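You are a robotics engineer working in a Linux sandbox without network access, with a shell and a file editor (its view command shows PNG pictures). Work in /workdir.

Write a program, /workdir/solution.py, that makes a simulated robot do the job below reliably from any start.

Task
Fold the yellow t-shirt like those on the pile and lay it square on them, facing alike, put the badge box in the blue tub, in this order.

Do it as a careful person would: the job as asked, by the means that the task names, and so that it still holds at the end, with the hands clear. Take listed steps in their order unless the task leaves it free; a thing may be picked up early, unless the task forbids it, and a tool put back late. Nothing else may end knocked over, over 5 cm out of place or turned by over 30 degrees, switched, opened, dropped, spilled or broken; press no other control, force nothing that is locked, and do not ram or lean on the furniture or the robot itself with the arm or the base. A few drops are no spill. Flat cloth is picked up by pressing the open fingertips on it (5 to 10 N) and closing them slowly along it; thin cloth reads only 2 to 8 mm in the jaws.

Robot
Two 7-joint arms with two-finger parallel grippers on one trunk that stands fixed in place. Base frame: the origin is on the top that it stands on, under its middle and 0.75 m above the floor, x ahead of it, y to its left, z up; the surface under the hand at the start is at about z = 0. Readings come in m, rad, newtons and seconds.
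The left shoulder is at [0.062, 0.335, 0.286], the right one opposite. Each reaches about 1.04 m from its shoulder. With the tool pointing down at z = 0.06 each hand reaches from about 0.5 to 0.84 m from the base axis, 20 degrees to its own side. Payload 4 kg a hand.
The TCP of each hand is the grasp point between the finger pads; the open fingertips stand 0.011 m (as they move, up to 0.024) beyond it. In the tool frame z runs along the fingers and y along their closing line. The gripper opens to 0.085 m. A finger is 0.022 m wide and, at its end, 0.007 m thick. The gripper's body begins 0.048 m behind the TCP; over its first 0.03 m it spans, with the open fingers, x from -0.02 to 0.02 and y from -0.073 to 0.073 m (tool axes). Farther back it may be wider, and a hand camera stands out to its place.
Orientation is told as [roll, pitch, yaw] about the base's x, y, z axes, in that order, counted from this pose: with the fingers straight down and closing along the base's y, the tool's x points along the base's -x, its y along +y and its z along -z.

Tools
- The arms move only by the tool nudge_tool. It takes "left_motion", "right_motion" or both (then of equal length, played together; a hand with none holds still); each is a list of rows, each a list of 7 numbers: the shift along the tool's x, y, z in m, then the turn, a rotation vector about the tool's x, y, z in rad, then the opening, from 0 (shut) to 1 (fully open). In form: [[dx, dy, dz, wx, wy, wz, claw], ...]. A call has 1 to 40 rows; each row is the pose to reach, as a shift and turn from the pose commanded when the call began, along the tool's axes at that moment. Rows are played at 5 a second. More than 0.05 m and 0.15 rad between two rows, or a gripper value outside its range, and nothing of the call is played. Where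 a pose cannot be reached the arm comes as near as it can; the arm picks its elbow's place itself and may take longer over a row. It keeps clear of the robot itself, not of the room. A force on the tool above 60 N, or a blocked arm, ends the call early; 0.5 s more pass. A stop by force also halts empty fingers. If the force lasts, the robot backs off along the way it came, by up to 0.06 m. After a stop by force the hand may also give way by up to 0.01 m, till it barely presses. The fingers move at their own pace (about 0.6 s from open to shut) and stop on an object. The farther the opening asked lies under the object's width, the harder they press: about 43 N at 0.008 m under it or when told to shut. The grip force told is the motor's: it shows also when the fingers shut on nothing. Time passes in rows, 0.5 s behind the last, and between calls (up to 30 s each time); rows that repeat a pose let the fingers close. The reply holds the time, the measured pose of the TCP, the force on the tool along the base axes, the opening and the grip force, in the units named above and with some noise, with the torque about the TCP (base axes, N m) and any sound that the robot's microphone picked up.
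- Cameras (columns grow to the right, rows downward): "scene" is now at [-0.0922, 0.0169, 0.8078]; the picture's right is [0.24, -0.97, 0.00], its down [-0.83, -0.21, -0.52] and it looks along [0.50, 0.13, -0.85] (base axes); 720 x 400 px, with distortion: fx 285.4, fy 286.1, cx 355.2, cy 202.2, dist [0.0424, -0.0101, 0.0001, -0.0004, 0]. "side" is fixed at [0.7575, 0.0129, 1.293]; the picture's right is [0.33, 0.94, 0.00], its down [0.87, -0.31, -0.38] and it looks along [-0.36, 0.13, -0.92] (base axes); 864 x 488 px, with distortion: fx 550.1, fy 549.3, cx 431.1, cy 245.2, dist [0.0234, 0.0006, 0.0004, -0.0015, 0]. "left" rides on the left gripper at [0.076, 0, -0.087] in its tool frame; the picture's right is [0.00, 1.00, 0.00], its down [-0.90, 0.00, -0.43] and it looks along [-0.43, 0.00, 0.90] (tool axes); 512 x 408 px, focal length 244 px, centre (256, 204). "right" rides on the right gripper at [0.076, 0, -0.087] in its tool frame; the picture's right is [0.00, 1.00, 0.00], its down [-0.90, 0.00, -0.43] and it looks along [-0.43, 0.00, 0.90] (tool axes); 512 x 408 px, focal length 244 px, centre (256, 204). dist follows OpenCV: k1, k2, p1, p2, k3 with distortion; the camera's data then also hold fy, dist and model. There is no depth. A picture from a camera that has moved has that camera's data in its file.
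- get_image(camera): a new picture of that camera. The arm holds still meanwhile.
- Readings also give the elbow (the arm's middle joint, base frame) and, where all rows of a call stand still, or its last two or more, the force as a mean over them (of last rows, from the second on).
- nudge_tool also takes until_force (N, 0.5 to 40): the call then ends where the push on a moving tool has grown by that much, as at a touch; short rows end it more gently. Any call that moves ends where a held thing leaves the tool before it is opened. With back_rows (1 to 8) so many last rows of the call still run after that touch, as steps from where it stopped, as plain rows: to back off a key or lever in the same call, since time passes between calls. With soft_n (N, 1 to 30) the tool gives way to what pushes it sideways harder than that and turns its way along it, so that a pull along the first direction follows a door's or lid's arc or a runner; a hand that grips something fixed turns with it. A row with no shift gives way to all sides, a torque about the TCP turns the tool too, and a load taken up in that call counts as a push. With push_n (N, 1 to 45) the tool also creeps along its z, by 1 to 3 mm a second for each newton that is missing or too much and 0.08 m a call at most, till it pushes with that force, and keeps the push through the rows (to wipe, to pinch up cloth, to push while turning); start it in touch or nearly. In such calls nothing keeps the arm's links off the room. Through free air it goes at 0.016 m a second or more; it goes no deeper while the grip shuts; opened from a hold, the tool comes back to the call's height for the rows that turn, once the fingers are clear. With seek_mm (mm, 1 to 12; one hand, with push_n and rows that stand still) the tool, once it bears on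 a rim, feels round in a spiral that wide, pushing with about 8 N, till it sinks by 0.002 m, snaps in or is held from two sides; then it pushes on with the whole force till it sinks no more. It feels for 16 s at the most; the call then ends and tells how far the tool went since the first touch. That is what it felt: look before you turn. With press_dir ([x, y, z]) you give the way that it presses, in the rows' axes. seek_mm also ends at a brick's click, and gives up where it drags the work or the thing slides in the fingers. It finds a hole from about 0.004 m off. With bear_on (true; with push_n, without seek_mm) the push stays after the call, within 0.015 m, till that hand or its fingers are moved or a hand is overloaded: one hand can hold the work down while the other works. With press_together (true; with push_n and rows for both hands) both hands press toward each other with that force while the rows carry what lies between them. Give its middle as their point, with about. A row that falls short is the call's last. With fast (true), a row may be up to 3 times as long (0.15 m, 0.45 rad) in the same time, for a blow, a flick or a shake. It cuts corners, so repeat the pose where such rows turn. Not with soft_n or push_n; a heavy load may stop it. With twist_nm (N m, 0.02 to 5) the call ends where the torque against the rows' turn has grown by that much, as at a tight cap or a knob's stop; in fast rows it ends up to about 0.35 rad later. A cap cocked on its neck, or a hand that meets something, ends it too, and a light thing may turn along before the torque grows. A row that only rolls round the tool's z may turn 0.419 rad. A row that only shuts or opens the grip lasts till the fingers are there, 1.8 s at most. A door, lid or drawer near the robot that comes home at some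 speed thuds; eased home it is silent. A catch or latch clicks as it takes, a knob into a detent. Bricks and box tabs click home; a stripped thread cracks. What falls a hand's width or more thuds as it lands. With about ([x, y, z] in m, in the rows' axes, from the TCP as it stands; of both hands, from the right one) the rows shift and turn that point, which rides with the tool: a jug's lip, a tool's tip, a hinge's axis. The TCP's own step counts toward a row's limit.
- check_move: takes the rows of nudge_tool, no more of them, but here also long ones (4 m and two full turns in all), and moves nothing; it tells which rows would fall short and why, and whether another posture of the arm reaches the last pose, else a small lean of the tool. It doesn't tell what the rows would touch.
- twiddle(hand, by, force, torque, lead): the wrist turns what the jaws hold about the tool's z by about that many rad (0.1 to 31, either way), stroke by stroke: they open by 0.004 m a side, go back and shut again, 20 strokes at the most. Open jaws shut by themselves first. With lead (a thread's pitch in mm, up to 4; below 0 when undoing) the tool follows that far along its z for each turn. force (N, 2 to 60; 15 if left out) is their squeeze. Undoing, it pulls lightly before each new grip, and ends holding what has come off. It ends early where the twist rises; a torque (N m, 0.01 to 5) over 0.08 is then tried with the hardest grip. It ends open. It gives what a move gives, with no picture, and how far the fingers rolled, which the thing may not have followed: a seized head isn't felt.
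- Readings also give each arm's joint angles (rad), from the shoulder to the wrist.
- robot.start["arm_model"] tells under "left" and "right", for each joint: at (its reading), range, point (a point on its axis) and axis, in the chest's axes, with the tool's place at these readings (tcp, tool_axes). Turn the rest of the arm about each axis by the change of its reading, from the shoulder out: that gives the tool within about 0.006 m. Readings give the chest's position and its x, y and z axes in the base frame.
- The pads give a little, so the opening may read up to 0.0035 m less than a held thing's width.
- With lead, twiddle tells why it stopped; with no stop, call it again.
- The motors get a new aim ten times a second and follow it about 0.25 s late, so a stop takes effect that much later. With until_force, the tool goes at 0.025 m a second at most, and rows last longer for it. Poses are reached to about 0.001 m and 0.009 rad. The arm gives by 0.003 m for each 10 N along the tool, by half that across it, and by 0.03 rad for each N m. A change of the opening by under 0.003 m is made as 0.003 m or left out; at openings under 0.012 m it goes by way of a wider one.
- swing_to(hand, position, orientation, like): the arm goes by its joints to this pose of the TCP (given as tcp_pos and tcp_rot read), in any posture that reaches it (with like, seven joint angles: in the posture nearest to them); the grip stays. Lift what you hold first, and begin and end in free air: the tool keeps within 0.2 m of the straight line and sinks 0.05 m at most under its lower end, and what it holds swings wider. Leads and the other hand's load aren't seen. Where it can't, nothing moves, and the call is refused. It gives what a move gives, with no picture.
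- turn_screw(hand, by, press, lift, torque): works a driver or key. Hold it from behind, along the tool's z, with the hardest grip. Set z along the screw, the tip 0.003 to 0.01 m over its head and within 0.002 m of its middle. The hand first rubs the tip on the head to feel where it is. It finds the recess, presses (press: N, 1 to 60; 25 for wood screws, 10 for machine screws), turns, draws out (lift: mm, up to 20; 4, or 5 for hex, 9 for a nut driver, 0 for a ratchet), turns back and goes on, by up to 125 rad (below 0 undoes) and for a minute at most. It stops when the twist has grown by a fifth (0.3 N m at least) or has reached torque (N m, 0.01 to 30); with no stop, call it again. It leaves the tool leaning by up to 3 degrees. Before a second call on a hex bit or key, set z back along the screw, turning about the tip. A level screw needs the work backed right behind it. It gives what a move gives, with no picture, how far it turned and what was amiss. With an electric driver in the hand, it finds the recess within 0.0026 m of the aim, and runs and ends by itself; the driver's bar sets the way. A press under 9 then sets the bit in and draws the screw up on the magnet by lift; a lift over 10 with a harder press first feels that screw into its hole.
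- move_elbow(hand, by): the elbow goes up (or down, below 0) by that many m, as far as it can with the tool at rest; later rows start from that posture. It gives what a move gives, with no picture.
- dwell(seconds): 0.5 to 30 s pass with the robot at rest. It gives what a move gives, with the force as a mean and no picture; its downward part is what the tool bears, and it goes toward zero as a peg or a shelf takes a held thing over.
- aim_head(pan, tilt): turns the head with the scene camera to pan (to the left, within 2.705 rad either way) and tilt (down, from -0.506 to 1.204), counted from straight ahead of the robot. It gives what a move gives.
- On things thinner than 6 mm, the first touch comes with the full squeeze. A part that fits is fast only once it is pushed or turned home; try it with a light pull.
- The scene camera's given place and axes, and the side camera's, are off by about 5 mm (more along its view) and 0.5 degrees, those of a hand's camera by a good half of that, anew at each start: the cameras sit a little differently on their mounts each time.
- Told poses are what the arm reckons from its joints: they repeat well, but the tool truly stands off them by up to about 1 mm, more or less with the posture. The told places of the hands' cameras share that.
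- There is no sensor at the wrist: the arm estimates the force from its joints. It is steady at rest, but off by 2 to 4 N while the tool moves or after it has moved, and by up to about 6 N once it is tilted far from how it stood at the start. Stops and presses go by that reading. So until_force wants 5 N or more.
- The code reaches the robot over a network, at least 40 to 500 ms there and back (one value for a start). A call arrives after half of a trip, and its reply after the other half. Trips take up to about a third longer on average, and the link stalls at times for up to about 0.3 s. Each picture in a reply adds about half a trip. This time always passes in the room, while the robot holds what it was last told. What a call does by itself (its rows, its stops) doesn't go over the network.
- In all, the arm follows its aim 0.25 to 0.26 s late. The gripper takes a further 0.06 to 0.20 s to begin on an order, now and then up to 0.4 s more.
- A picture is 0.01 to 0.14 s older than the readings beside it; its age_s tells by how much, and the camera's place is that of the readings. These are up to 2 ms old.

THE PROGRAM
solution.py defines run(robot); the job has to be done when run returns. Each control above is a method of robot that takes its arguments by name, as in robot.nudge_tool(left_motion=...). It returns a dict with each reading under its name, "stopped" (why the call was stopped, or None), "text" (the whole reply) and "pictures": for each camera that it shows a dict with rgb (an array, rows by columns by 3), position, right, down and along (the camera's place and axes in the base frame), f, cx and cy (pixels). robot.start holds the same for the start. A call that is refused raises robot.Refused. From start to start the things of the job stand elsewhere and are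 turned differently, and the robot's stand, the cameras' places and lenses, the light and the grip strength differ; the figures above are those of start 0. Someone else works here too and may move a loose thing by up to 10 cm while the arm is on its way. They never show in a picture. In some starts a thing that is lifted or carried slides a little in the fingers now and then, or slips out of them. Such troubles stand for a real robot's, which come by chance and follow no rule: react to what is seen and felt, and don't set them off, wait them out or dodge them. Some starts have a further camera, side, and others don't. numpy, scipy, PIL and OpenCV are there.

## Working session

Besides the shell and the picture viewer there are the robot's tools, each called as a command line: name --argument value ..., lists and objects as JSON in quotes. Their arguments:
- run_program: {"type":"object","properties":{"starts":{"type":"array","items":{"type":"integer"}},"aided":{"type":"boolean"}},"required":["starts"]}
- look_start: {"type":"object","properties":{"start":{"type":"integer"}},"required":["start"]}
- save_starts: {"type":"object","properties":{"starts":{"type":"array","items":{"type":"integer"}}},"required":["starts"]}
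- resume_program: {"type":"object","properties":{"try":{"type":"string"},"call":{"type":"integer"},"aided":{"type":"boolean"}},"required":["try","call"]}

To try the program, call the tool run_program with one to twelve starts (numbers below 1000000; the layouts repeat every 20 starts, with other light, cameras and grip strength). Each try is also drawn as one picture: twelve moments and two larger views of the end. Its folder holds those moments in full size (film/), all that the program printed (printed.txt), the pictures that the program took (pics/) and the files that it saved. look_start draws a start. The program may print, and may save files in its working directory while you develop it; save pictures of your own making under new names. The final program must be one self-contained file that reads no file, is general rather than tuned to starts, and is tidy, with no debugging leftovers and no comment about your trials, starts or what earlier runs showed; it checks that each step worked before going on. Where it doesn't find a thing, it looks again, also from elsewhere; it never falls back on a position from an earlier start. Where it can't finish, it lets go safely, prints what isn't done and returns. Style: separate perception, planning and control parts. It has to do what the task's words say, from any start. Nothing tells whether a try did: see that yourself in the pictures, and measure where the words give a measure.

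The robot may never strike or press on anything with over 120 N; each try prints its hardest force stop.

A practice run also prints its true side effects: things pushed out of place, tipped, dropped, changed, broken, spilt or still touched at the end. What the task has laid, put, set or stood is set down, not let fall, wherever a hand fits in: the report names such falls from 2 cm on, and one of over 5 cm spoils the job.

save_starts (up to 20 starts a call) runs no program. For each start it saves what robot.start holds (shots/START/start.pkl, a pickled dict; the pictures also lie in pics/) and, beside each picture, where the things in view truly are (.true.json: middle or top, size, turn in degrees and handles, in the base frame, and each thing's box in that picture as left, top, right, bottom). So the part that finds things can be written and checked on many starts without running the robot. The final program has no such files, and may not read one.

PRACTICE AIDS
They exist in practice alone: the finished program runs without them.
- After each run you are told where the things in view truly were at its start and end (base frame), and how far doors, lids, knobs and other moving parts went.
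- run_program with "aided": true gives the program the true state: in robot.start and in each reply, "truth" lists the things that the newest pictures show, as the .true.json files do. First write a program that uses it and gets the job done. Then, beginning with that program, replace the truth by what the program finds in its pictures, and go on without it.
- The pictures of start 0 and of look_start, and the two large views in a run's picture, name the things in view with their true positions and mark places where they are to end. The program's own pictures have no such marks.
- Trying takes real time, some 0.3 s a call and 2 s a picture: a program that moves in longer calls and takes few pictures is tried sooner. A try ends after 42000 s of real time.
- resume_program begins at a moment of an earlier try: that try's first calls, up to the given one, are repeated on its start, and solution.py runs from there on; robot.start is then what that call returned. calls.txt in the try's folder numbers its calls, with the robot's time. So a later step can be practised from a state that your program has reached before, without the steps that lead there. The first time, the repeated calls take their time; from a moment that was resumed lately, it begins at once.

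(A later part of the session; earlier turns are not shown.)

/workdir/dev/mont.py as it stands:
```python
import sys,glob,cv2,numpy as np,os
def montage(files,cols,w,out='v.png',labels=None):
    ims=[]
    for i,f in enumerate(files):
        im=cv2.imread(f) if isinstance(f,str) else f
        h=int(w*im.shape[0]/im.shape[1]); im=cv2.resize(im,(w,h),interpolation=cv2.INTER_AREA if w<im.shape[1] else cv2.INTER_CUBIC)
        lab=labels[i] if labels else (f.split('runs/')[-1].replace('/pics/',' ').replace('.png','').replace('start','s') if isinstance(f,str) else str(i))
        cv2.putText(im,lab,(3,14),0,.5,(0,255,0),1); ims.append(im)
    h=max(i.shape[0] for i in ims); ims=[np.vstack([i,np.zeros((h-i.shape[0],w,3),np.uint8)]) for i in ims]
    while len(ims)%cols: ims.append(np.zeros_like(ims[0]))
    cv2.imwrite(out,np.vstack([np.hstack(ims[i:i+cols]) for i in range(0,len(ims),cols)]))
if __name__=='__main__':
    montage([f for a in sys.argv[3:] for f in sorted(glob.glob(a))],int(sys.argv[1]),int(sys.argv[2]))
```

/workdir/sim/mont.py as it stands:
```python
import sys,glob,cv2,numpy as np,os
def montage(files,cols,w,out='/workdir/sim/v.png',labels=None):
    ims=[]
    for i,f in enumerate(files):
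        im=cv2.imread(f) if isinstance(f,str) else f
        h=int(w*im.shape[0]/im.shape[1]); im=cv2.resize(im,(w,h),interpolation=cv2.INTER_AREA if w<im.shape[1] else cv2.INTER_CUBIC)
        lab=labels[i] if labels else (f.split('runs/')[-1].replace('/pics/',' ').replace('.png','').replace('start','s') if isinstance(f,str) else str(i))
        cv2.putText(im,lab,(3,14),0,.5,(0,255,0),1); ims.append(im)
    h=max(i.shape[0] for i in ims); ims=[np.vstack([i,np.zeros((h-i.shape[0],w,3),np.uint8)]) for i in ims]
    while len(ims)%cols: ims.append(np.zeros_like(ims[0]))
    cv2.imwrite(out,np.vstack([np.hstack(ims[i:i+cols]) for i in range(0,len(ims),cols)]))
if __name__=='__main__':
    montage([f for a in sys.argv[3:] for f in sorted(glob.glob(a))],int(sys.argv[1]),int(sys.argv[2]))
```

View /workdir/sim/v.png

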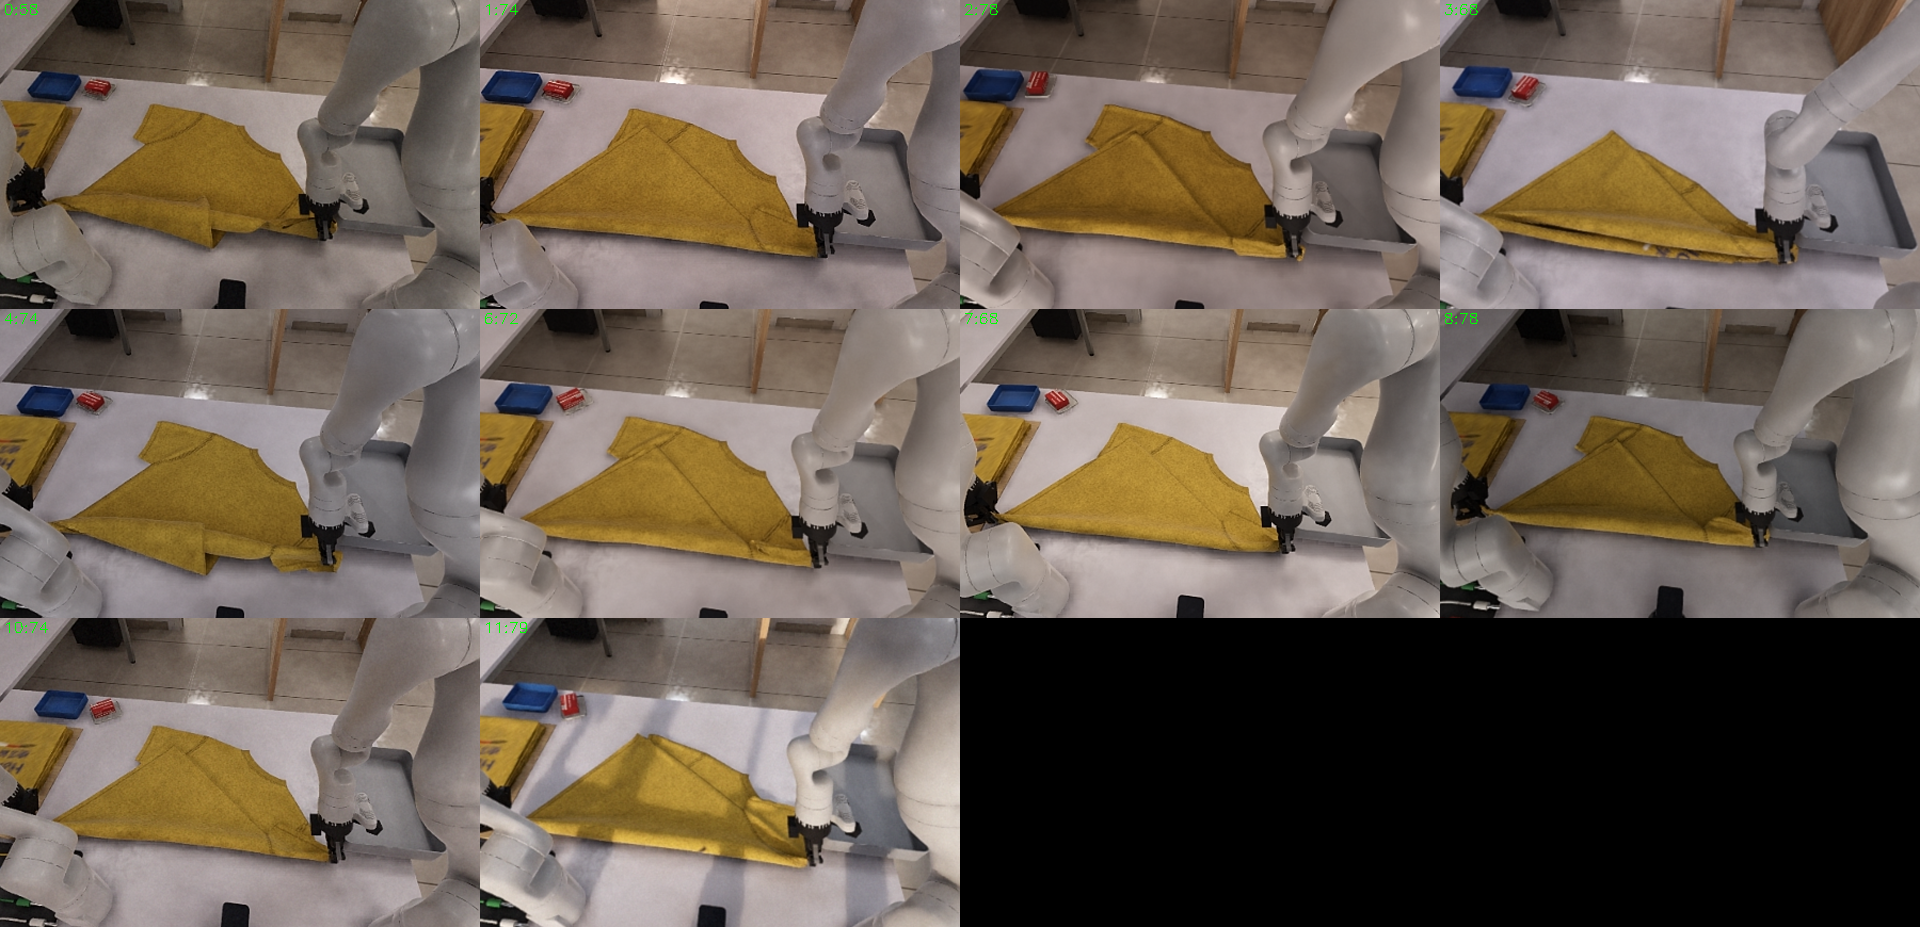

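```bash
cd /workdir; python dev/pick.py 006@0,1,2,4,6,7,8,10,11 6 320 '> .*take_side:right' '> .*spread:scene:180,0,560,250' '> .*next_step#1:scene:180,120,560,370' '> .*take_side-1:scene:180,0,560,250'; cp sim/v.png sim/v1.png;  python sim/mont.py 5 384 'runs/006_start*/m*0.68.png'
```

```text
(no output)
```

View /workdir/sim/v1.png

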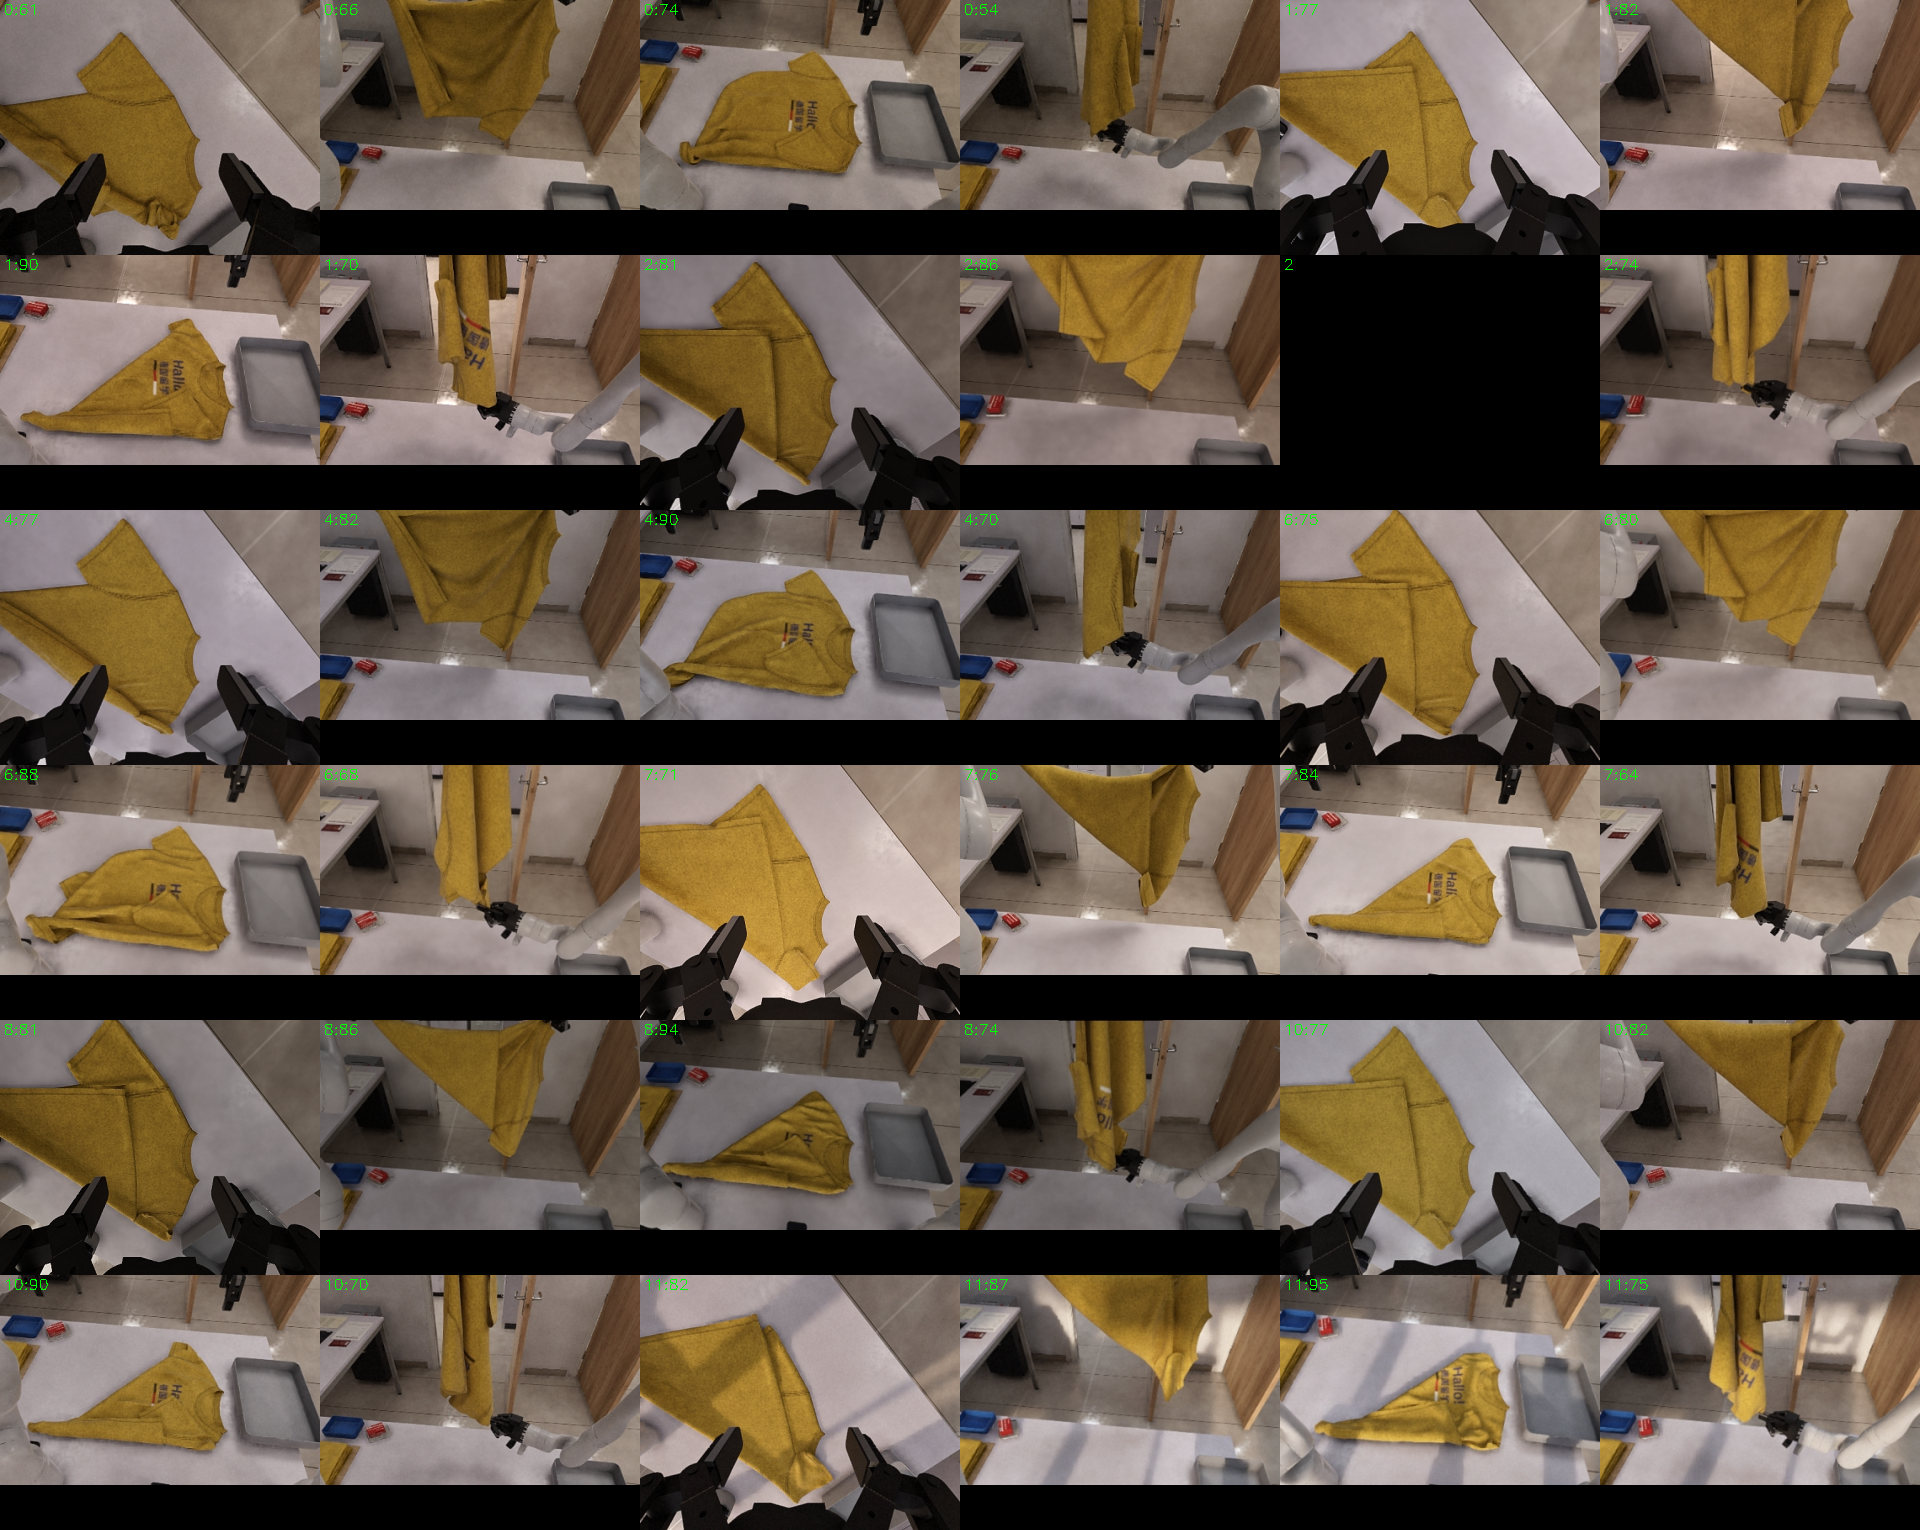

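```bash
cd /workdir; ls runs/006_start*/pics/000_side.png; python dev/pick.py 006@0,1,2,3,4,5,6,7,8,9,10,11 4 480 '< .*take_corners:side:130,0,760,400' '< .*take_side:side:130,0,760,400' '< .*spread:side:130,0,760,400' '> .*spread:scene:130,0,610,305'
```

```text
runs/006_start0/pics/000_side.png
runs/006_start1/pics/000_side.png
runs/006_start10/pics/000_side.png
runs/006_start11/pics/000_side.png
runs/006_start2/pics/000_side.png
runs/006_start3/pics/000_side.png
runs/006_start4/pics/000_side.png
runs/006_start5/pics/000_side.png
runs/006_start6/pics/000_side.png
runs/006_start7/pics/000_side.png
runs/006_start8/pics/000_side.png
runs/006_start9/pics/000_side.png
```

View /workdir/sim/v.png

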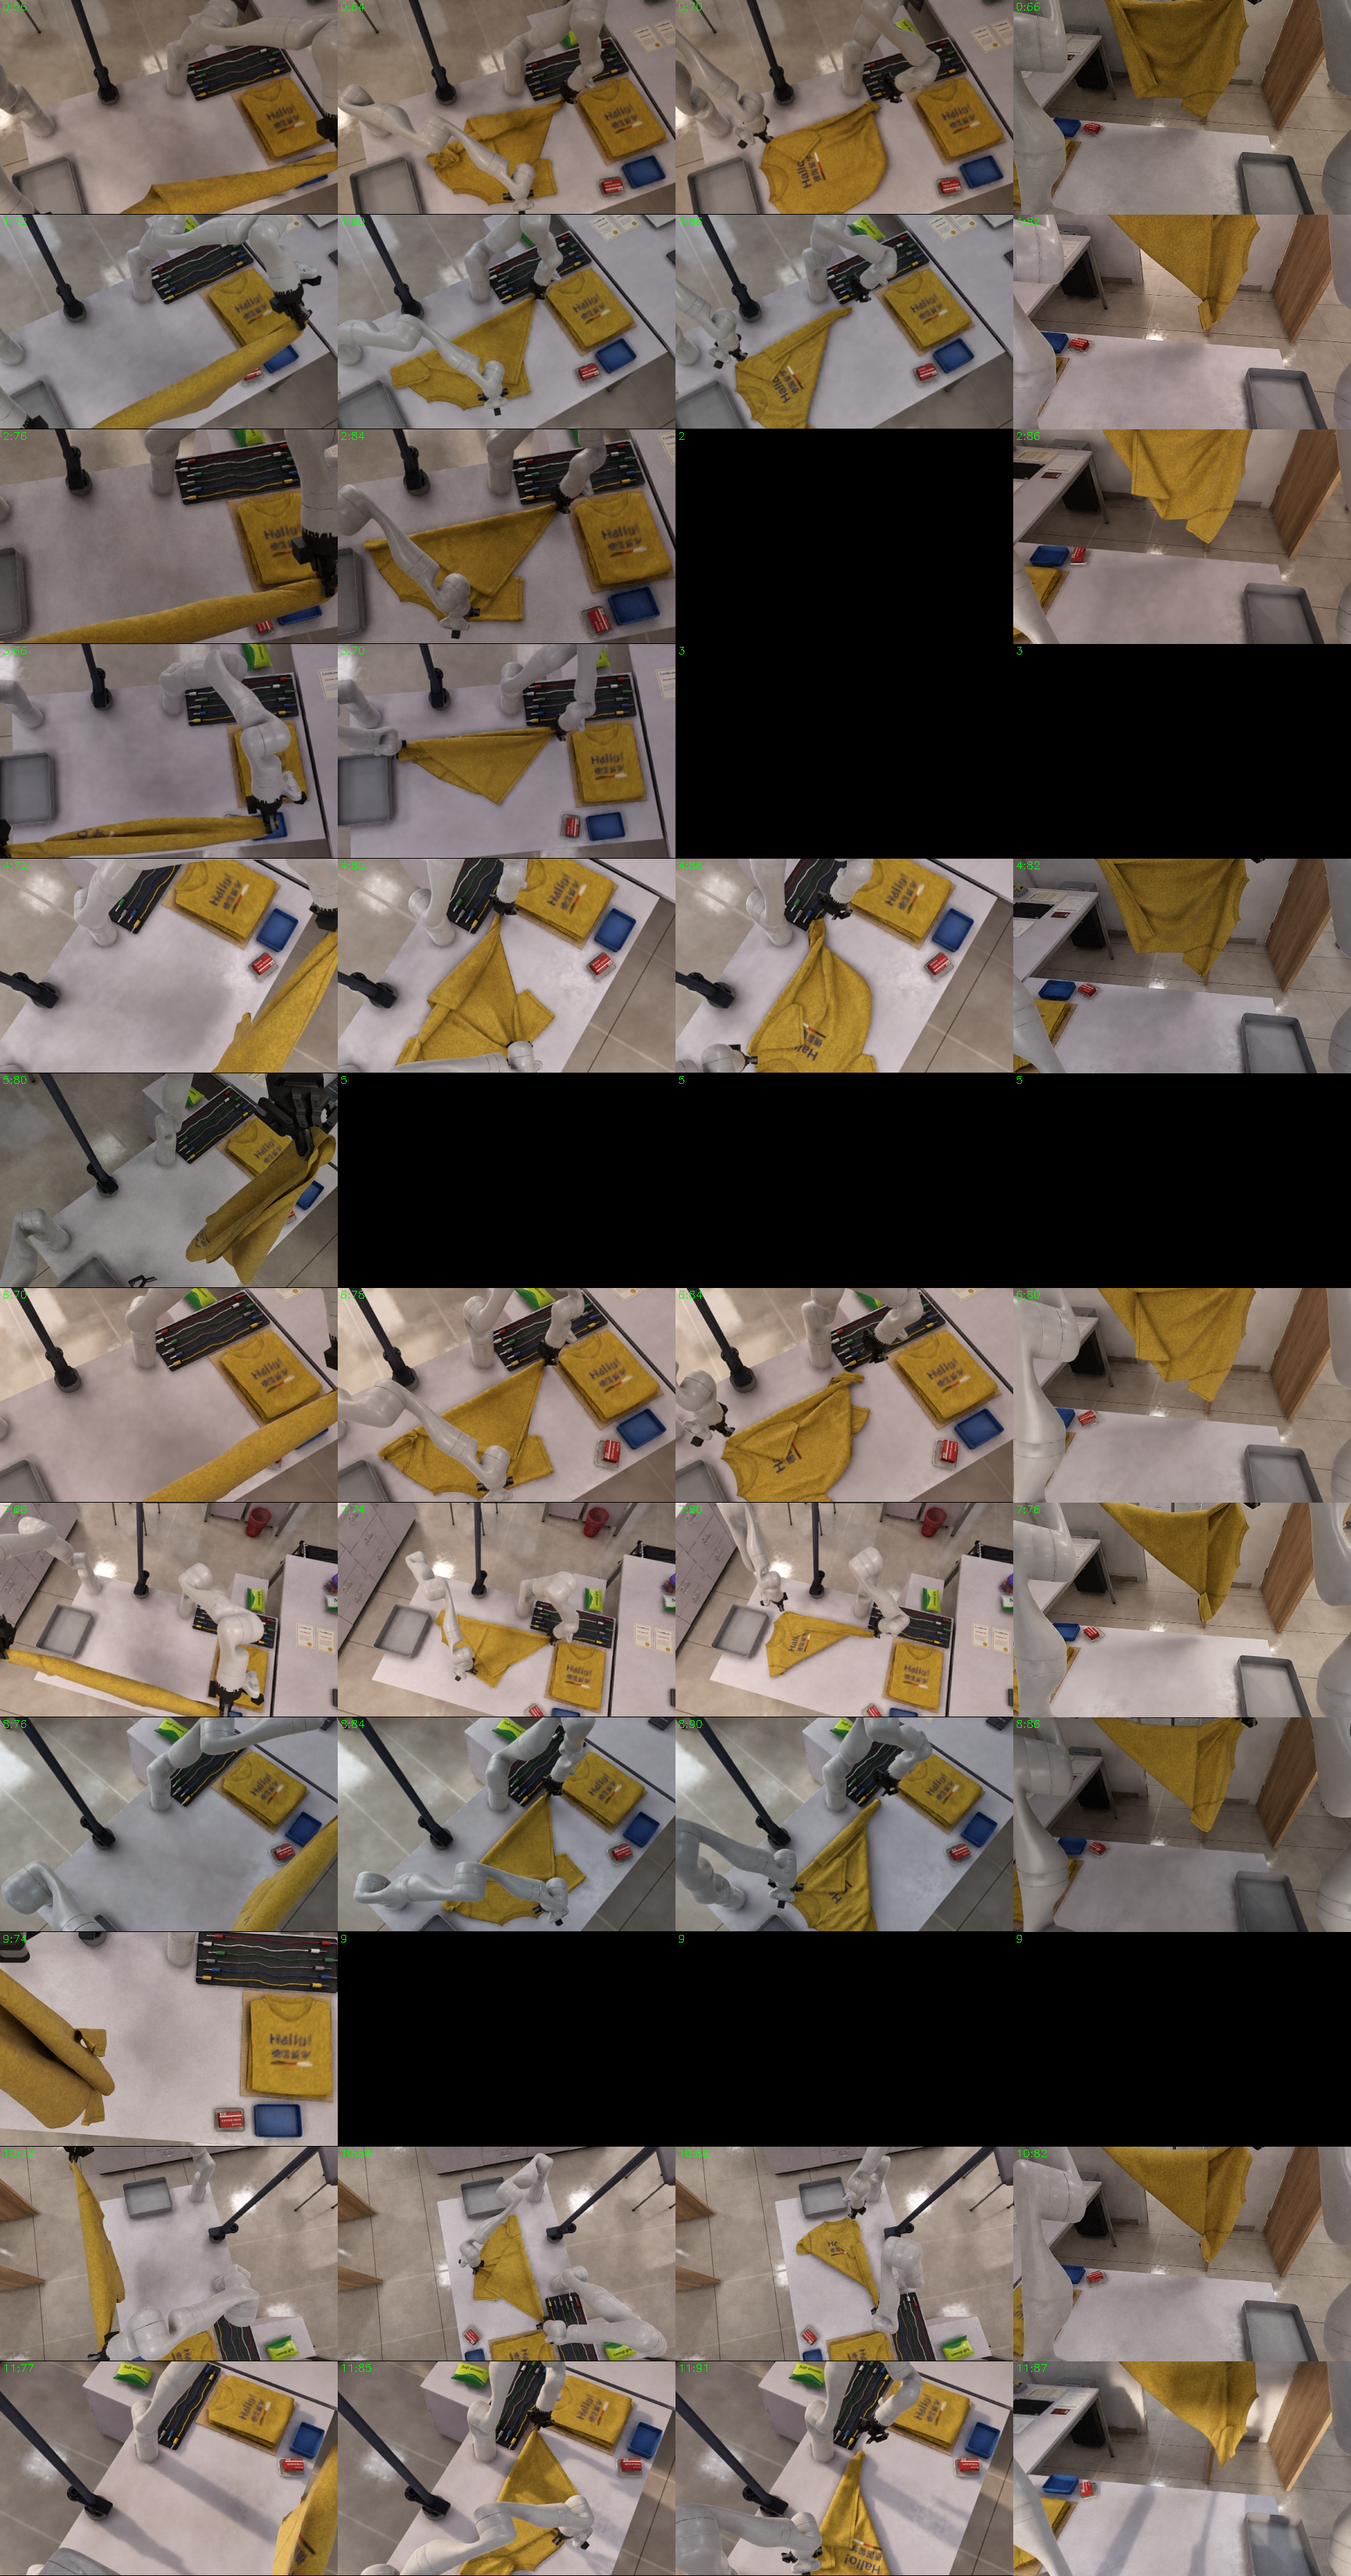

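```bash
cd /workdir; grep "^\[" runs/003_start0/printed.txt | cut -c1-110 | head -40; echo; grep "^\[" runs/004_start1/printed.txt | cut -c1-90 | head -40; nproc; free -g | head -2
```

```text
[1] swing_to  t=7.4 dt=7.4 real=27 clock=18:07:26 stop=None
[2] swing_to  t=15.3 dt=7.9 real=29 clock=18:07:54 stop=None
[3] nudge_tool  t=17.2 dt=1.9 real=8 clock=18:08:02 stop=None
[4] nudge_tool  t=19.8 dt=2.6 real=9 clock=18:08:12 stop=stopped in row 9 (left hand): the
[5] dwell  t=21.0 dt=1.2 real=5 clock=18:08:17 stop=None
[6] nudge_tool  t=22.7 dt=1.7 real=7 clock=18:08:24 stop=None
[7] nudge_tool  t=24.8 dt=2.1 real=8 clock=18:08:32 stop=stopped in row 7 (left hand): the
[8] dwell  t=26.0 dt=1.2 real=5 clock=18:08:36 stop=None
[9] nudge_tool  t=27.6 dt=1.6 real=6 clock=18:08:42 stop=None
[10] nudge_tool  t=29.6 dt=2.0 real=9 clock=18:08:51 stop=stopped in row 6 (left hand): th
[11] dwell  t=30.8 dt=1.2 real=6 clock=18:08:57 stop=None
[12] nudge_tool  t=33.1 dt=2.3 real=9 clock=18:09:06 stop=None
[13] get_image left t=None dt=0.0 real=3 clock=18:09:08 stop=None
[14] get_image right t=None dt=0.0 real=2 clock=18:09:10 stop=None
[15] nudge_tool  t=37.1 dt=4.0 real=337 clock=18:14:48 stop=None
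[16] nudge_tool  t=40.5 dt=3.4 real=301 clock=18:19:49 stop=None
[17] get_image scene t=None dt=0.0 real=20 clock=18:20:09 stop=None
[18] get_image side t=None dt=0.0 real=31 clock=18:20:40 stop=None
[19] nudge_tool  t=45.3 dt=4.8 real=325 clock=18:26:05 stop=None
[20] get_image left t=None dt=0.0 real=17 clock=18:26:22 stop=None
[21] get_image side t=None dt=0.0 real=27 clock=18:26:49 stop=None
[22] nudge_tool  t=47.9 dt=2.6 real=147 clock=18:29:16 stop=None
[23] nudge_tool  t=56.2 dt=8.3 real=692 clock=18:40:47 stop=None
[24] nudge_tool  t=60.0 dt=3.8 real=249 clock=18:44:57 stop=None
[25] get_image scene t=None dt=0.0 real=13 clock=18:45:09 stop=None
[26] get_image side t=None dt=0.0 real=21 clock=18:45:30 stop=None
[27] nudge_tool  t=65.6 dt=5.6 real=278 clock=18:50:08 stop=None
[28] get_image right t=None dt=0.0 real=18 clock=18:50:25 stop=None
[29] get_image side t=None dt=0.0 real=28 clock=18:50:54 stop=None
[30] nudge_tool  t=68.0 dt=2.4 real=144 clock=18:53:18 stop=None
[31] nudge_tool  t=72.7 dt=4.7 real=465 clock=19:01:03 stop=None
[32] nudge_tool  t=77.3 dt=4.6 real=353 clock=19:06:56 stop=None
[33] aim_head  t=78.8 dt=1.5 real=65 clock=19:08:01 stop=None
[34] get_image scene t=None dt=0.0 real=14 clock=19:08:15 stop=None
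[35] get_image side t=None dt=0.0 real=18 clock=19:08:33 stop=None
[36] nudge_tool  t=82.4 dt=3.6 real=152 clock=19:11:05 stop=None
[37] get_image side t=None dt=0.0 real=12 clock=19:11:17 stop=None
[38] aim_head  t=84.2 dt=1.8 real=76 clock=19:12:33 stop=None
[39] get_image scene t=None dt=0.0 real=22 clock=19:12:55 stop=None
[40] nudge_tool  t=88.3 dt=4.1 real=238 clock=19:16:53 stop=None
2
               total        used        free      shared  buff/cache   available
Mem:               3           0           3           0           0           3
```

```bash
cd /workdir; sed -n '/> \[56\] take_tip/,$p' runs/006_start5/log.txt | grep -v get_image | cut -c1-330; echo ======; sed -n '/ENOUGH/,$p' runs/006_start3/log.txt | head -30 | cut -c1-400; echo =====; sed -n '/> .* slide_basket/,/< .* slide_basket/p' runs/006_start11/log.txt | cut -c1-250
```

```text
> [56] take_tip
> [56] find_tip
< [58] t=98.2 hanging_tip [0.581 0.039 0.219]
   [60] nudge_tool 1 {'fast': True} t=100.3 dt=2.1 real=124 22:26 
        r [ 0.519 -0.097  0.204] F[-5.8  0.3 -0.2] w=0.0851 g=0.0 q[-0.3  1.  -0.3  2.2 -1.8  1.4  0.1]
< [62] t=100.3 hanging_tip [0.601 0.02  0.192]
< [64] t=100.3 hanging_tip [0.607 0.022 0.194]
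< [64] t=100.3 find_tip [0.604 0.021 0.193]
   [65] nudge_tool 5  t=103.7 dt=3.4 real=180 22:30 
        r [0.603 0.018 0.194] F[-5.  -2.4 -0.6] w=0.0 g=18.4 q[-0.1  1.1 -0.4  1.9 -2.1  1.2  0. ]
   [66] nudge_tool 3 {'fast': True} t=104.9 dt=1.2 real=85 22:31 
        r [ 0.523 -0.155  0.194] F[-3.5 -2.3 -0.2] w=0.0847 g=0.0 q[-0.5  1.  -0.2  2.2 -1.7  1.4  0. ]
> [66] find_tip
< [68] t=104.9 hanging_tip [0.623 0.027 0.199]
< [70] t=104.9 hanging_tip [0.621 0.026 0.198]
< [70] t=104.9 find_tip [0.622 0.026 0.199]
   [71] nudge_tool 6 {'fast': True} t=108.1 dt=3.2 real=175 22:35 
        r [0.627 0.036 0.199] F[-4.8 -2.7 -0.7] w=0.0 g=18.9 q[-0.1  1.1 -0.4  1.8 -2.1  1.2 -0. ]
   [72] nudge_tool 3 {'fast': True} t=109.5 dt=1.4 real=165 22:38 
        r [ 0.541 -0.15   0.199] F[-4.4 -1.5  0.3] w=0.0851 g=0.1 q[-0.4  1.  -0.2  2.1 -1.7  1.4 -0. ]
> [72] find_tip
< [74] t=109.5 hanging_tip [0.627 0.028 0.199]
< [76] t=109.5 hanging_tip [0.626 0.026 0.199]
< [76] t=109.5 find_tip [0.626 0.027 0.199]
   [77] nudge_tool 6  t=113.4 dt=3.9 real=383 22:46 
        r [0.629 0.032 0.199] F[-3.4 -1.5  0.4] w=0.0 g=18.7 q[-0.1  1.1 -0.4  1.8 -2.1  1.2 -0.1]
   [78] nudge_tool 3 {'fast': True} t=114.6 dt=1.2 real=133 22:48 
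        r [ 0.545 -0.149  0.2  ] F[-5.9 -1.8  0. ] w=0.0851 g=0.0 q[-0.4  1.  -0.2  2.1 -1.7  1.4 -0. ]
< [78] t=114.6 take_tip TROUBLE the end of the hanging shirt cannot be gripped
< [78] t=114.6 take_corners TROUBLE the end of the hanging shirt cannot be gripped
< [78] t=114.6 next_step TROUBLE the end of the hanging shirt cannot be gripped
PRINT Trying again: the end of the hanging shirt cannot be gripped.
PUT DOWN
   [81] nudge_tool 12 {'fast': True} t=119.7 dt=5.1 real=484 22:57 
        r [ 0.421 -0.449  0.374] F[-0.6 -0.3  0.9] w=0.0851 g=0.0 q[-0.6  0.2 -0.4  1.5  0.1  1.5 -0.1]
   [82] nudge_tool 15 {'fast': True} t=124.2 dt=4.5 real=391 23:03 
        l [ 0.452 -0.021  0.075] F[ 0.1 -0.9  0.2] w=0.0024 g=22.6 q[ 0.9  0.8  0.4  1.5 -0.3  0.9  0.3]
   [83] nudge_tool 5  t=127.0 dt=2.8 real=348 23:09 
        l [ 0.451 -0.021  0.185] F[-1.5  0.1 -0.2] w=0.0403 g=0.0 q[ 1.   0.6  0.4  1.4 -0.3  1.1  0.2]
        r [ 0.421 -0.451  0.375] F[-0.4  0.7 -1. ] w=0.0395 g=0.0 q[-0.6  0.2 -0.4  1.5  0.1  1.5 -0.1]
> [83] next_step
   [84] nudge_tool 9 {'fast': True} t=129.8 dt=2.8 real=133 23:11 
        l [0.43  0.34  0.444] F[-1.2 -0.5 -0.8] w=0.0847 g=0.0 q[ 0.8  0.2  1.2  1.3 -0.2  1.8 -1.3]
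        r [ 0.431 -0.119  0.445] F[-0.9  0.1  1.1] w=0.0851 g=0.0 q[ 0.8  0.3  0.5  1.1 -0.1  1.8 -2. ]
< [87] t=129.8 assess (heap,None)
> [87] pick_up
   [88] nudge_tool 9 {'fast': True} t=133.6 dt=3.8 real=20 23:12 
        l [0.506 0.303 0.35 ] F[ 0.   0.  -2.1] w=0.0847 g=0.1 q[ 1.6 -1.4  1.6  2.  -0.3  0.6 -1.5]
        r [0.409 0.032 0.355] F[-2.1 -1.  -0.1] w=0.0851 g=0.0 q[ 0.5  0.5 -0.5  1.1  0.2  1.6 -0.2]
> [89] pinch
   [90] nudge_tool 6 {'fast': True} t=136.3 dt=2.7 real=493 23:20 
        r [0.398 0.033 0.04 ] F[-8.3  3.1 25.5] w=0.0655 g=10.8 q[ 0.5  0.8 -0.4  1.7  0.4  0.7 -0.4]
< [90] t=136.3 pinch TROUBLE an arm did not get to its place
< [90] t=136.3 pick_up TROUBLE an arm did not get to its place
< [90] t=136.3 next_step TROUBLE an arm did not get to its place
PRINT Trying again: an arm did not get to its place.
PUT DOWN
   [93] nudge_tool 5  t=143.1 dt=6.8 real=1113 23:40 STOP stopped in row 5 (right hand): the held thing left the tool; the commanded pose is now the measured one
        l [0.506 0.303 0.35 ] F[ 0.1  0.  -2.1] w=0.0403 g=0.0 q[ 1.6 -1.4  1.6  2.  -0.3  0.6 -1.5]
        r [0.402 0.027 0.135] F[-1.8 -0.8 -0.3] w=0.0409 g=0.1 q[ 0.5  0.7 -0.5  1.6  0.4  1.  -0.3]
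PRINT Giving up: an arm did not get to its place. Not done: fold the shirt onto the pile, put the moved things back, put the badge box in the tub, take the hands away.
END 143.1 Thu Dec 31 23:40:26 2026
======
ENOUGH
   [73] nudge_tool 4 {'fast': True} t=150.0 dt=2.0 real=89 23:47 
        l [0.42  0.351 0.374] F[ 1.  -0.6 -0.5] w=0.0852 g=0.0 q[ 2.  -0.4  1.6  1.6  0.4  1.6 -0.4]
        r [ 0.421 -0.348  0.372] F[-0.1 -0.1  0.6] w=0.0852 g=0.0 q[-1.   0.7 -1.8  1.5 -2.4 -1.8  2.3]
> [73] slide_board
> [73] find_pile
   [74] nudge_tool 6 {'fast': True} t=152.2 dt=2.2 real=16 23:47 
        l [0.365 0.754 0.424] F[ 0.4 -1.6 -0.6] w=0.0852 g=0.0 q[ 1.7 -0.6  2.1  0.8  0.6  1.9 -0.9]
   [75] get_image  {'camera': 'left'} t=152.2 dt=0.0 real=4 23:47 
< [75] t=152.2 find_pile B([0.376 0.734] 1 [0.362 0.284 0.045])
< [75] t=152.2 slide_board None
> [75] slide_basket
> [75] find_basket
   [76] nudge_tool 1 {'fast': True} t=153.9 dt=1.7 real=11 23:47 
        r [ 0.433 -0.359  0.442] F[-2.3  0.   1.4] w=0.0852 g=0.2 q[-0.9  0.7 -1.8  1.2 -2.4 -2.   2.5]
   [77] get_image  {'camera': 'right'} t=153.9 dt=0.0 real=3 23:47 
< [77] t=153.9 find_basket B([ 0.399 -0.363] 0 [0.31 0.24 0.06])
   [78] nudge_tool 8 {'fast': True} t=157.6 dt=3.7 real=25 23:48 
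        r [ 0.399 -0.28   0.213] F[-0.3  0.1 -1.9] w=0.0852 g=0.1 q[-0.5  1.4 -2.2  1.9 -2.  -2.   3.1]
        TEXT right hand out of reach, approached as far as the arm can: row 6 (row 6: joint 6, 7 at its end (1 is at the shoulder); short by 0.01 m and 0.07 rad)
< [78] t=157.6 slide_basket TROUBLE an arm did not get to its place
   [79] nudge_tool 6 {'fast': True} t=159.9 dt=2.3 real=18 23:48 
        l [0.42  0.349 0.374] F[ 1.3  1.  -1.7] w=0.0852 g=0.1 q[ 2.  -0.4  1.6  1.6  0.4  1.6 -0.4]
        r [ 0.419 -0.35   0.375] F[-1.5 -3.4  0. ] w=0.0852 g=0.1 q[-1.   0.7 -1.8  1.5 -2.4 -1.8  2.3]
PRINT Trying again: an arm did not get to its place.
   [80] nudge_tool 1  t=161.0 dt=1.1 real=8 23:48 
        l [0.42  0.351 0.374] F[ 1.7  0.  -0.6] w=0.0852 g=0.2 q[ 2.  -0.4  1.6  1.6  0.4  1.6 -0.4]
        r [ 0.419 -0.35   0.375] F[-1.3 -3.1  0.3] w=0.0852 g=0.0 q[-1.   0.7 -1.8  1.5 -2.4 -1.8  2.3]
> [80] slide_board
> [80] find_pile
=====
> [31] slide_basket
> [31] find_basket
   [32] nudge_tool 2 {'fast': True} t=51.2 dt=1.4 real=7 21:26 
        r [ 0.43  -0.2    0.444] F[-0.5  0.  -1.1] w=0.0853 g=0.1 q[ 0.4  0.2  0.   1.2 -0.   1.7 -0.3]
   [33] get_image  {'camera': 'right'} t=51.2 dt=0.0 real=2 21:27 
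< [33] t=51.2 find_basket B([ 0.405 -0.12 ] -4 [0.31 0.24 0.06])
   [34] nudge_tool 8 {'fast': True} t=53.9 dt=2.7 real=11 21:27 
        r [0.405 0.036 0.107] F[-0.2  0.9  0.9] w=0.0853 g=0.0 q[ 0.6  0.7 -0.3  1.6  0.2  0.9  0.6]
   [35] nudge_tool 16 {'until_force': 8} t=57.6 dt=3.7 real=18 21:27 
        r [0.405 0.035 0.027] F[ 0.1 -0.6 -0.5] w=0.0853 g=0.1 q[ 0.6  0.8 -0.3  1.6  0.3  0.7  0.5]
   [36] nudge_tool 19 {'fast': True} t=62.0 dt=4.4 real=210 21:31 
        r [ 0.405 -0.229  0.207] F[-0.8 -0.3 -0.2] w=0.0853 g=0.1 q[-0.1  0.3 -0.5  1.9  0.2  1.   1.1]
> [36] find_basket
   [37] nudge_tool 6 {'fast': True} t=63.9 dt=1.9 real=61 21:32 
        r [ 0.435 -0.375  0.445] F[ 0.3 -0.6  0. ] w=0.0853 g=0.1 q[-0.2  0.2 -0.1  1.2  0.   1.7  0.1]
   [38] get_image  {'camera': 'right'} t=63.9 dt=0.0 real=3 21:32 
< [38] t=63.9 find_basket B([ 0.411 -0.354] 2 [0.31 0.24 0.06])
   [39] nudge_tool 8 {'fast': True} t=66.6 dt=2.7 real=16 21:32 
        r [ 0.411 -0.197  0.107] F[-1.1  0.   0.1] w=0.0853 g=0.1 q[ 0.1  0.5 -0.4  2.   0.3  0.7  0.9]
   [40] nudge_tool 16 {'until_force': 8} t=70.5 dt=3.9 real=24 21:32 
        r [ 0.411 -0.199  0.027] F[-1.5 -0.6  0.2] w=0.0853 g=0.1 q[ 0.2  0.7 -0.3  2.1  0.4  0.5  0.8]
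   [41] nudge_tool 8 {'fast': True} t=72.9 dt=2.4 real=139 21:35 
        r [ 0.41  -0.23   0.207] F[-0.6  0.3 -0.5] w=0.0853 g=0.0 q[-0.1  0.3 -0.5  1.9  0.2  1.   1.1]
> [41] find_basket
   [42] nudge_tool 6 {'fast': True} t=74.8 dt=1.9 real=33 21:35 
        r [ 0.44  -0.375  0.443] F[-0.1  1.  -1.7] w=0.0853 g=0.1 q[-0.3  0.2 -0.2  1.2  0.   1.7  0.1]
   [43] get_image  {'camera': 'right'} t=74.8 dt=0.0 real=2 21:35 
< [43] t=74.8 find_basket B([ 0.411 -0.36 ] 2 [0.31 0.24 0.06])
< [43] t=74.8 slide_basket None
```

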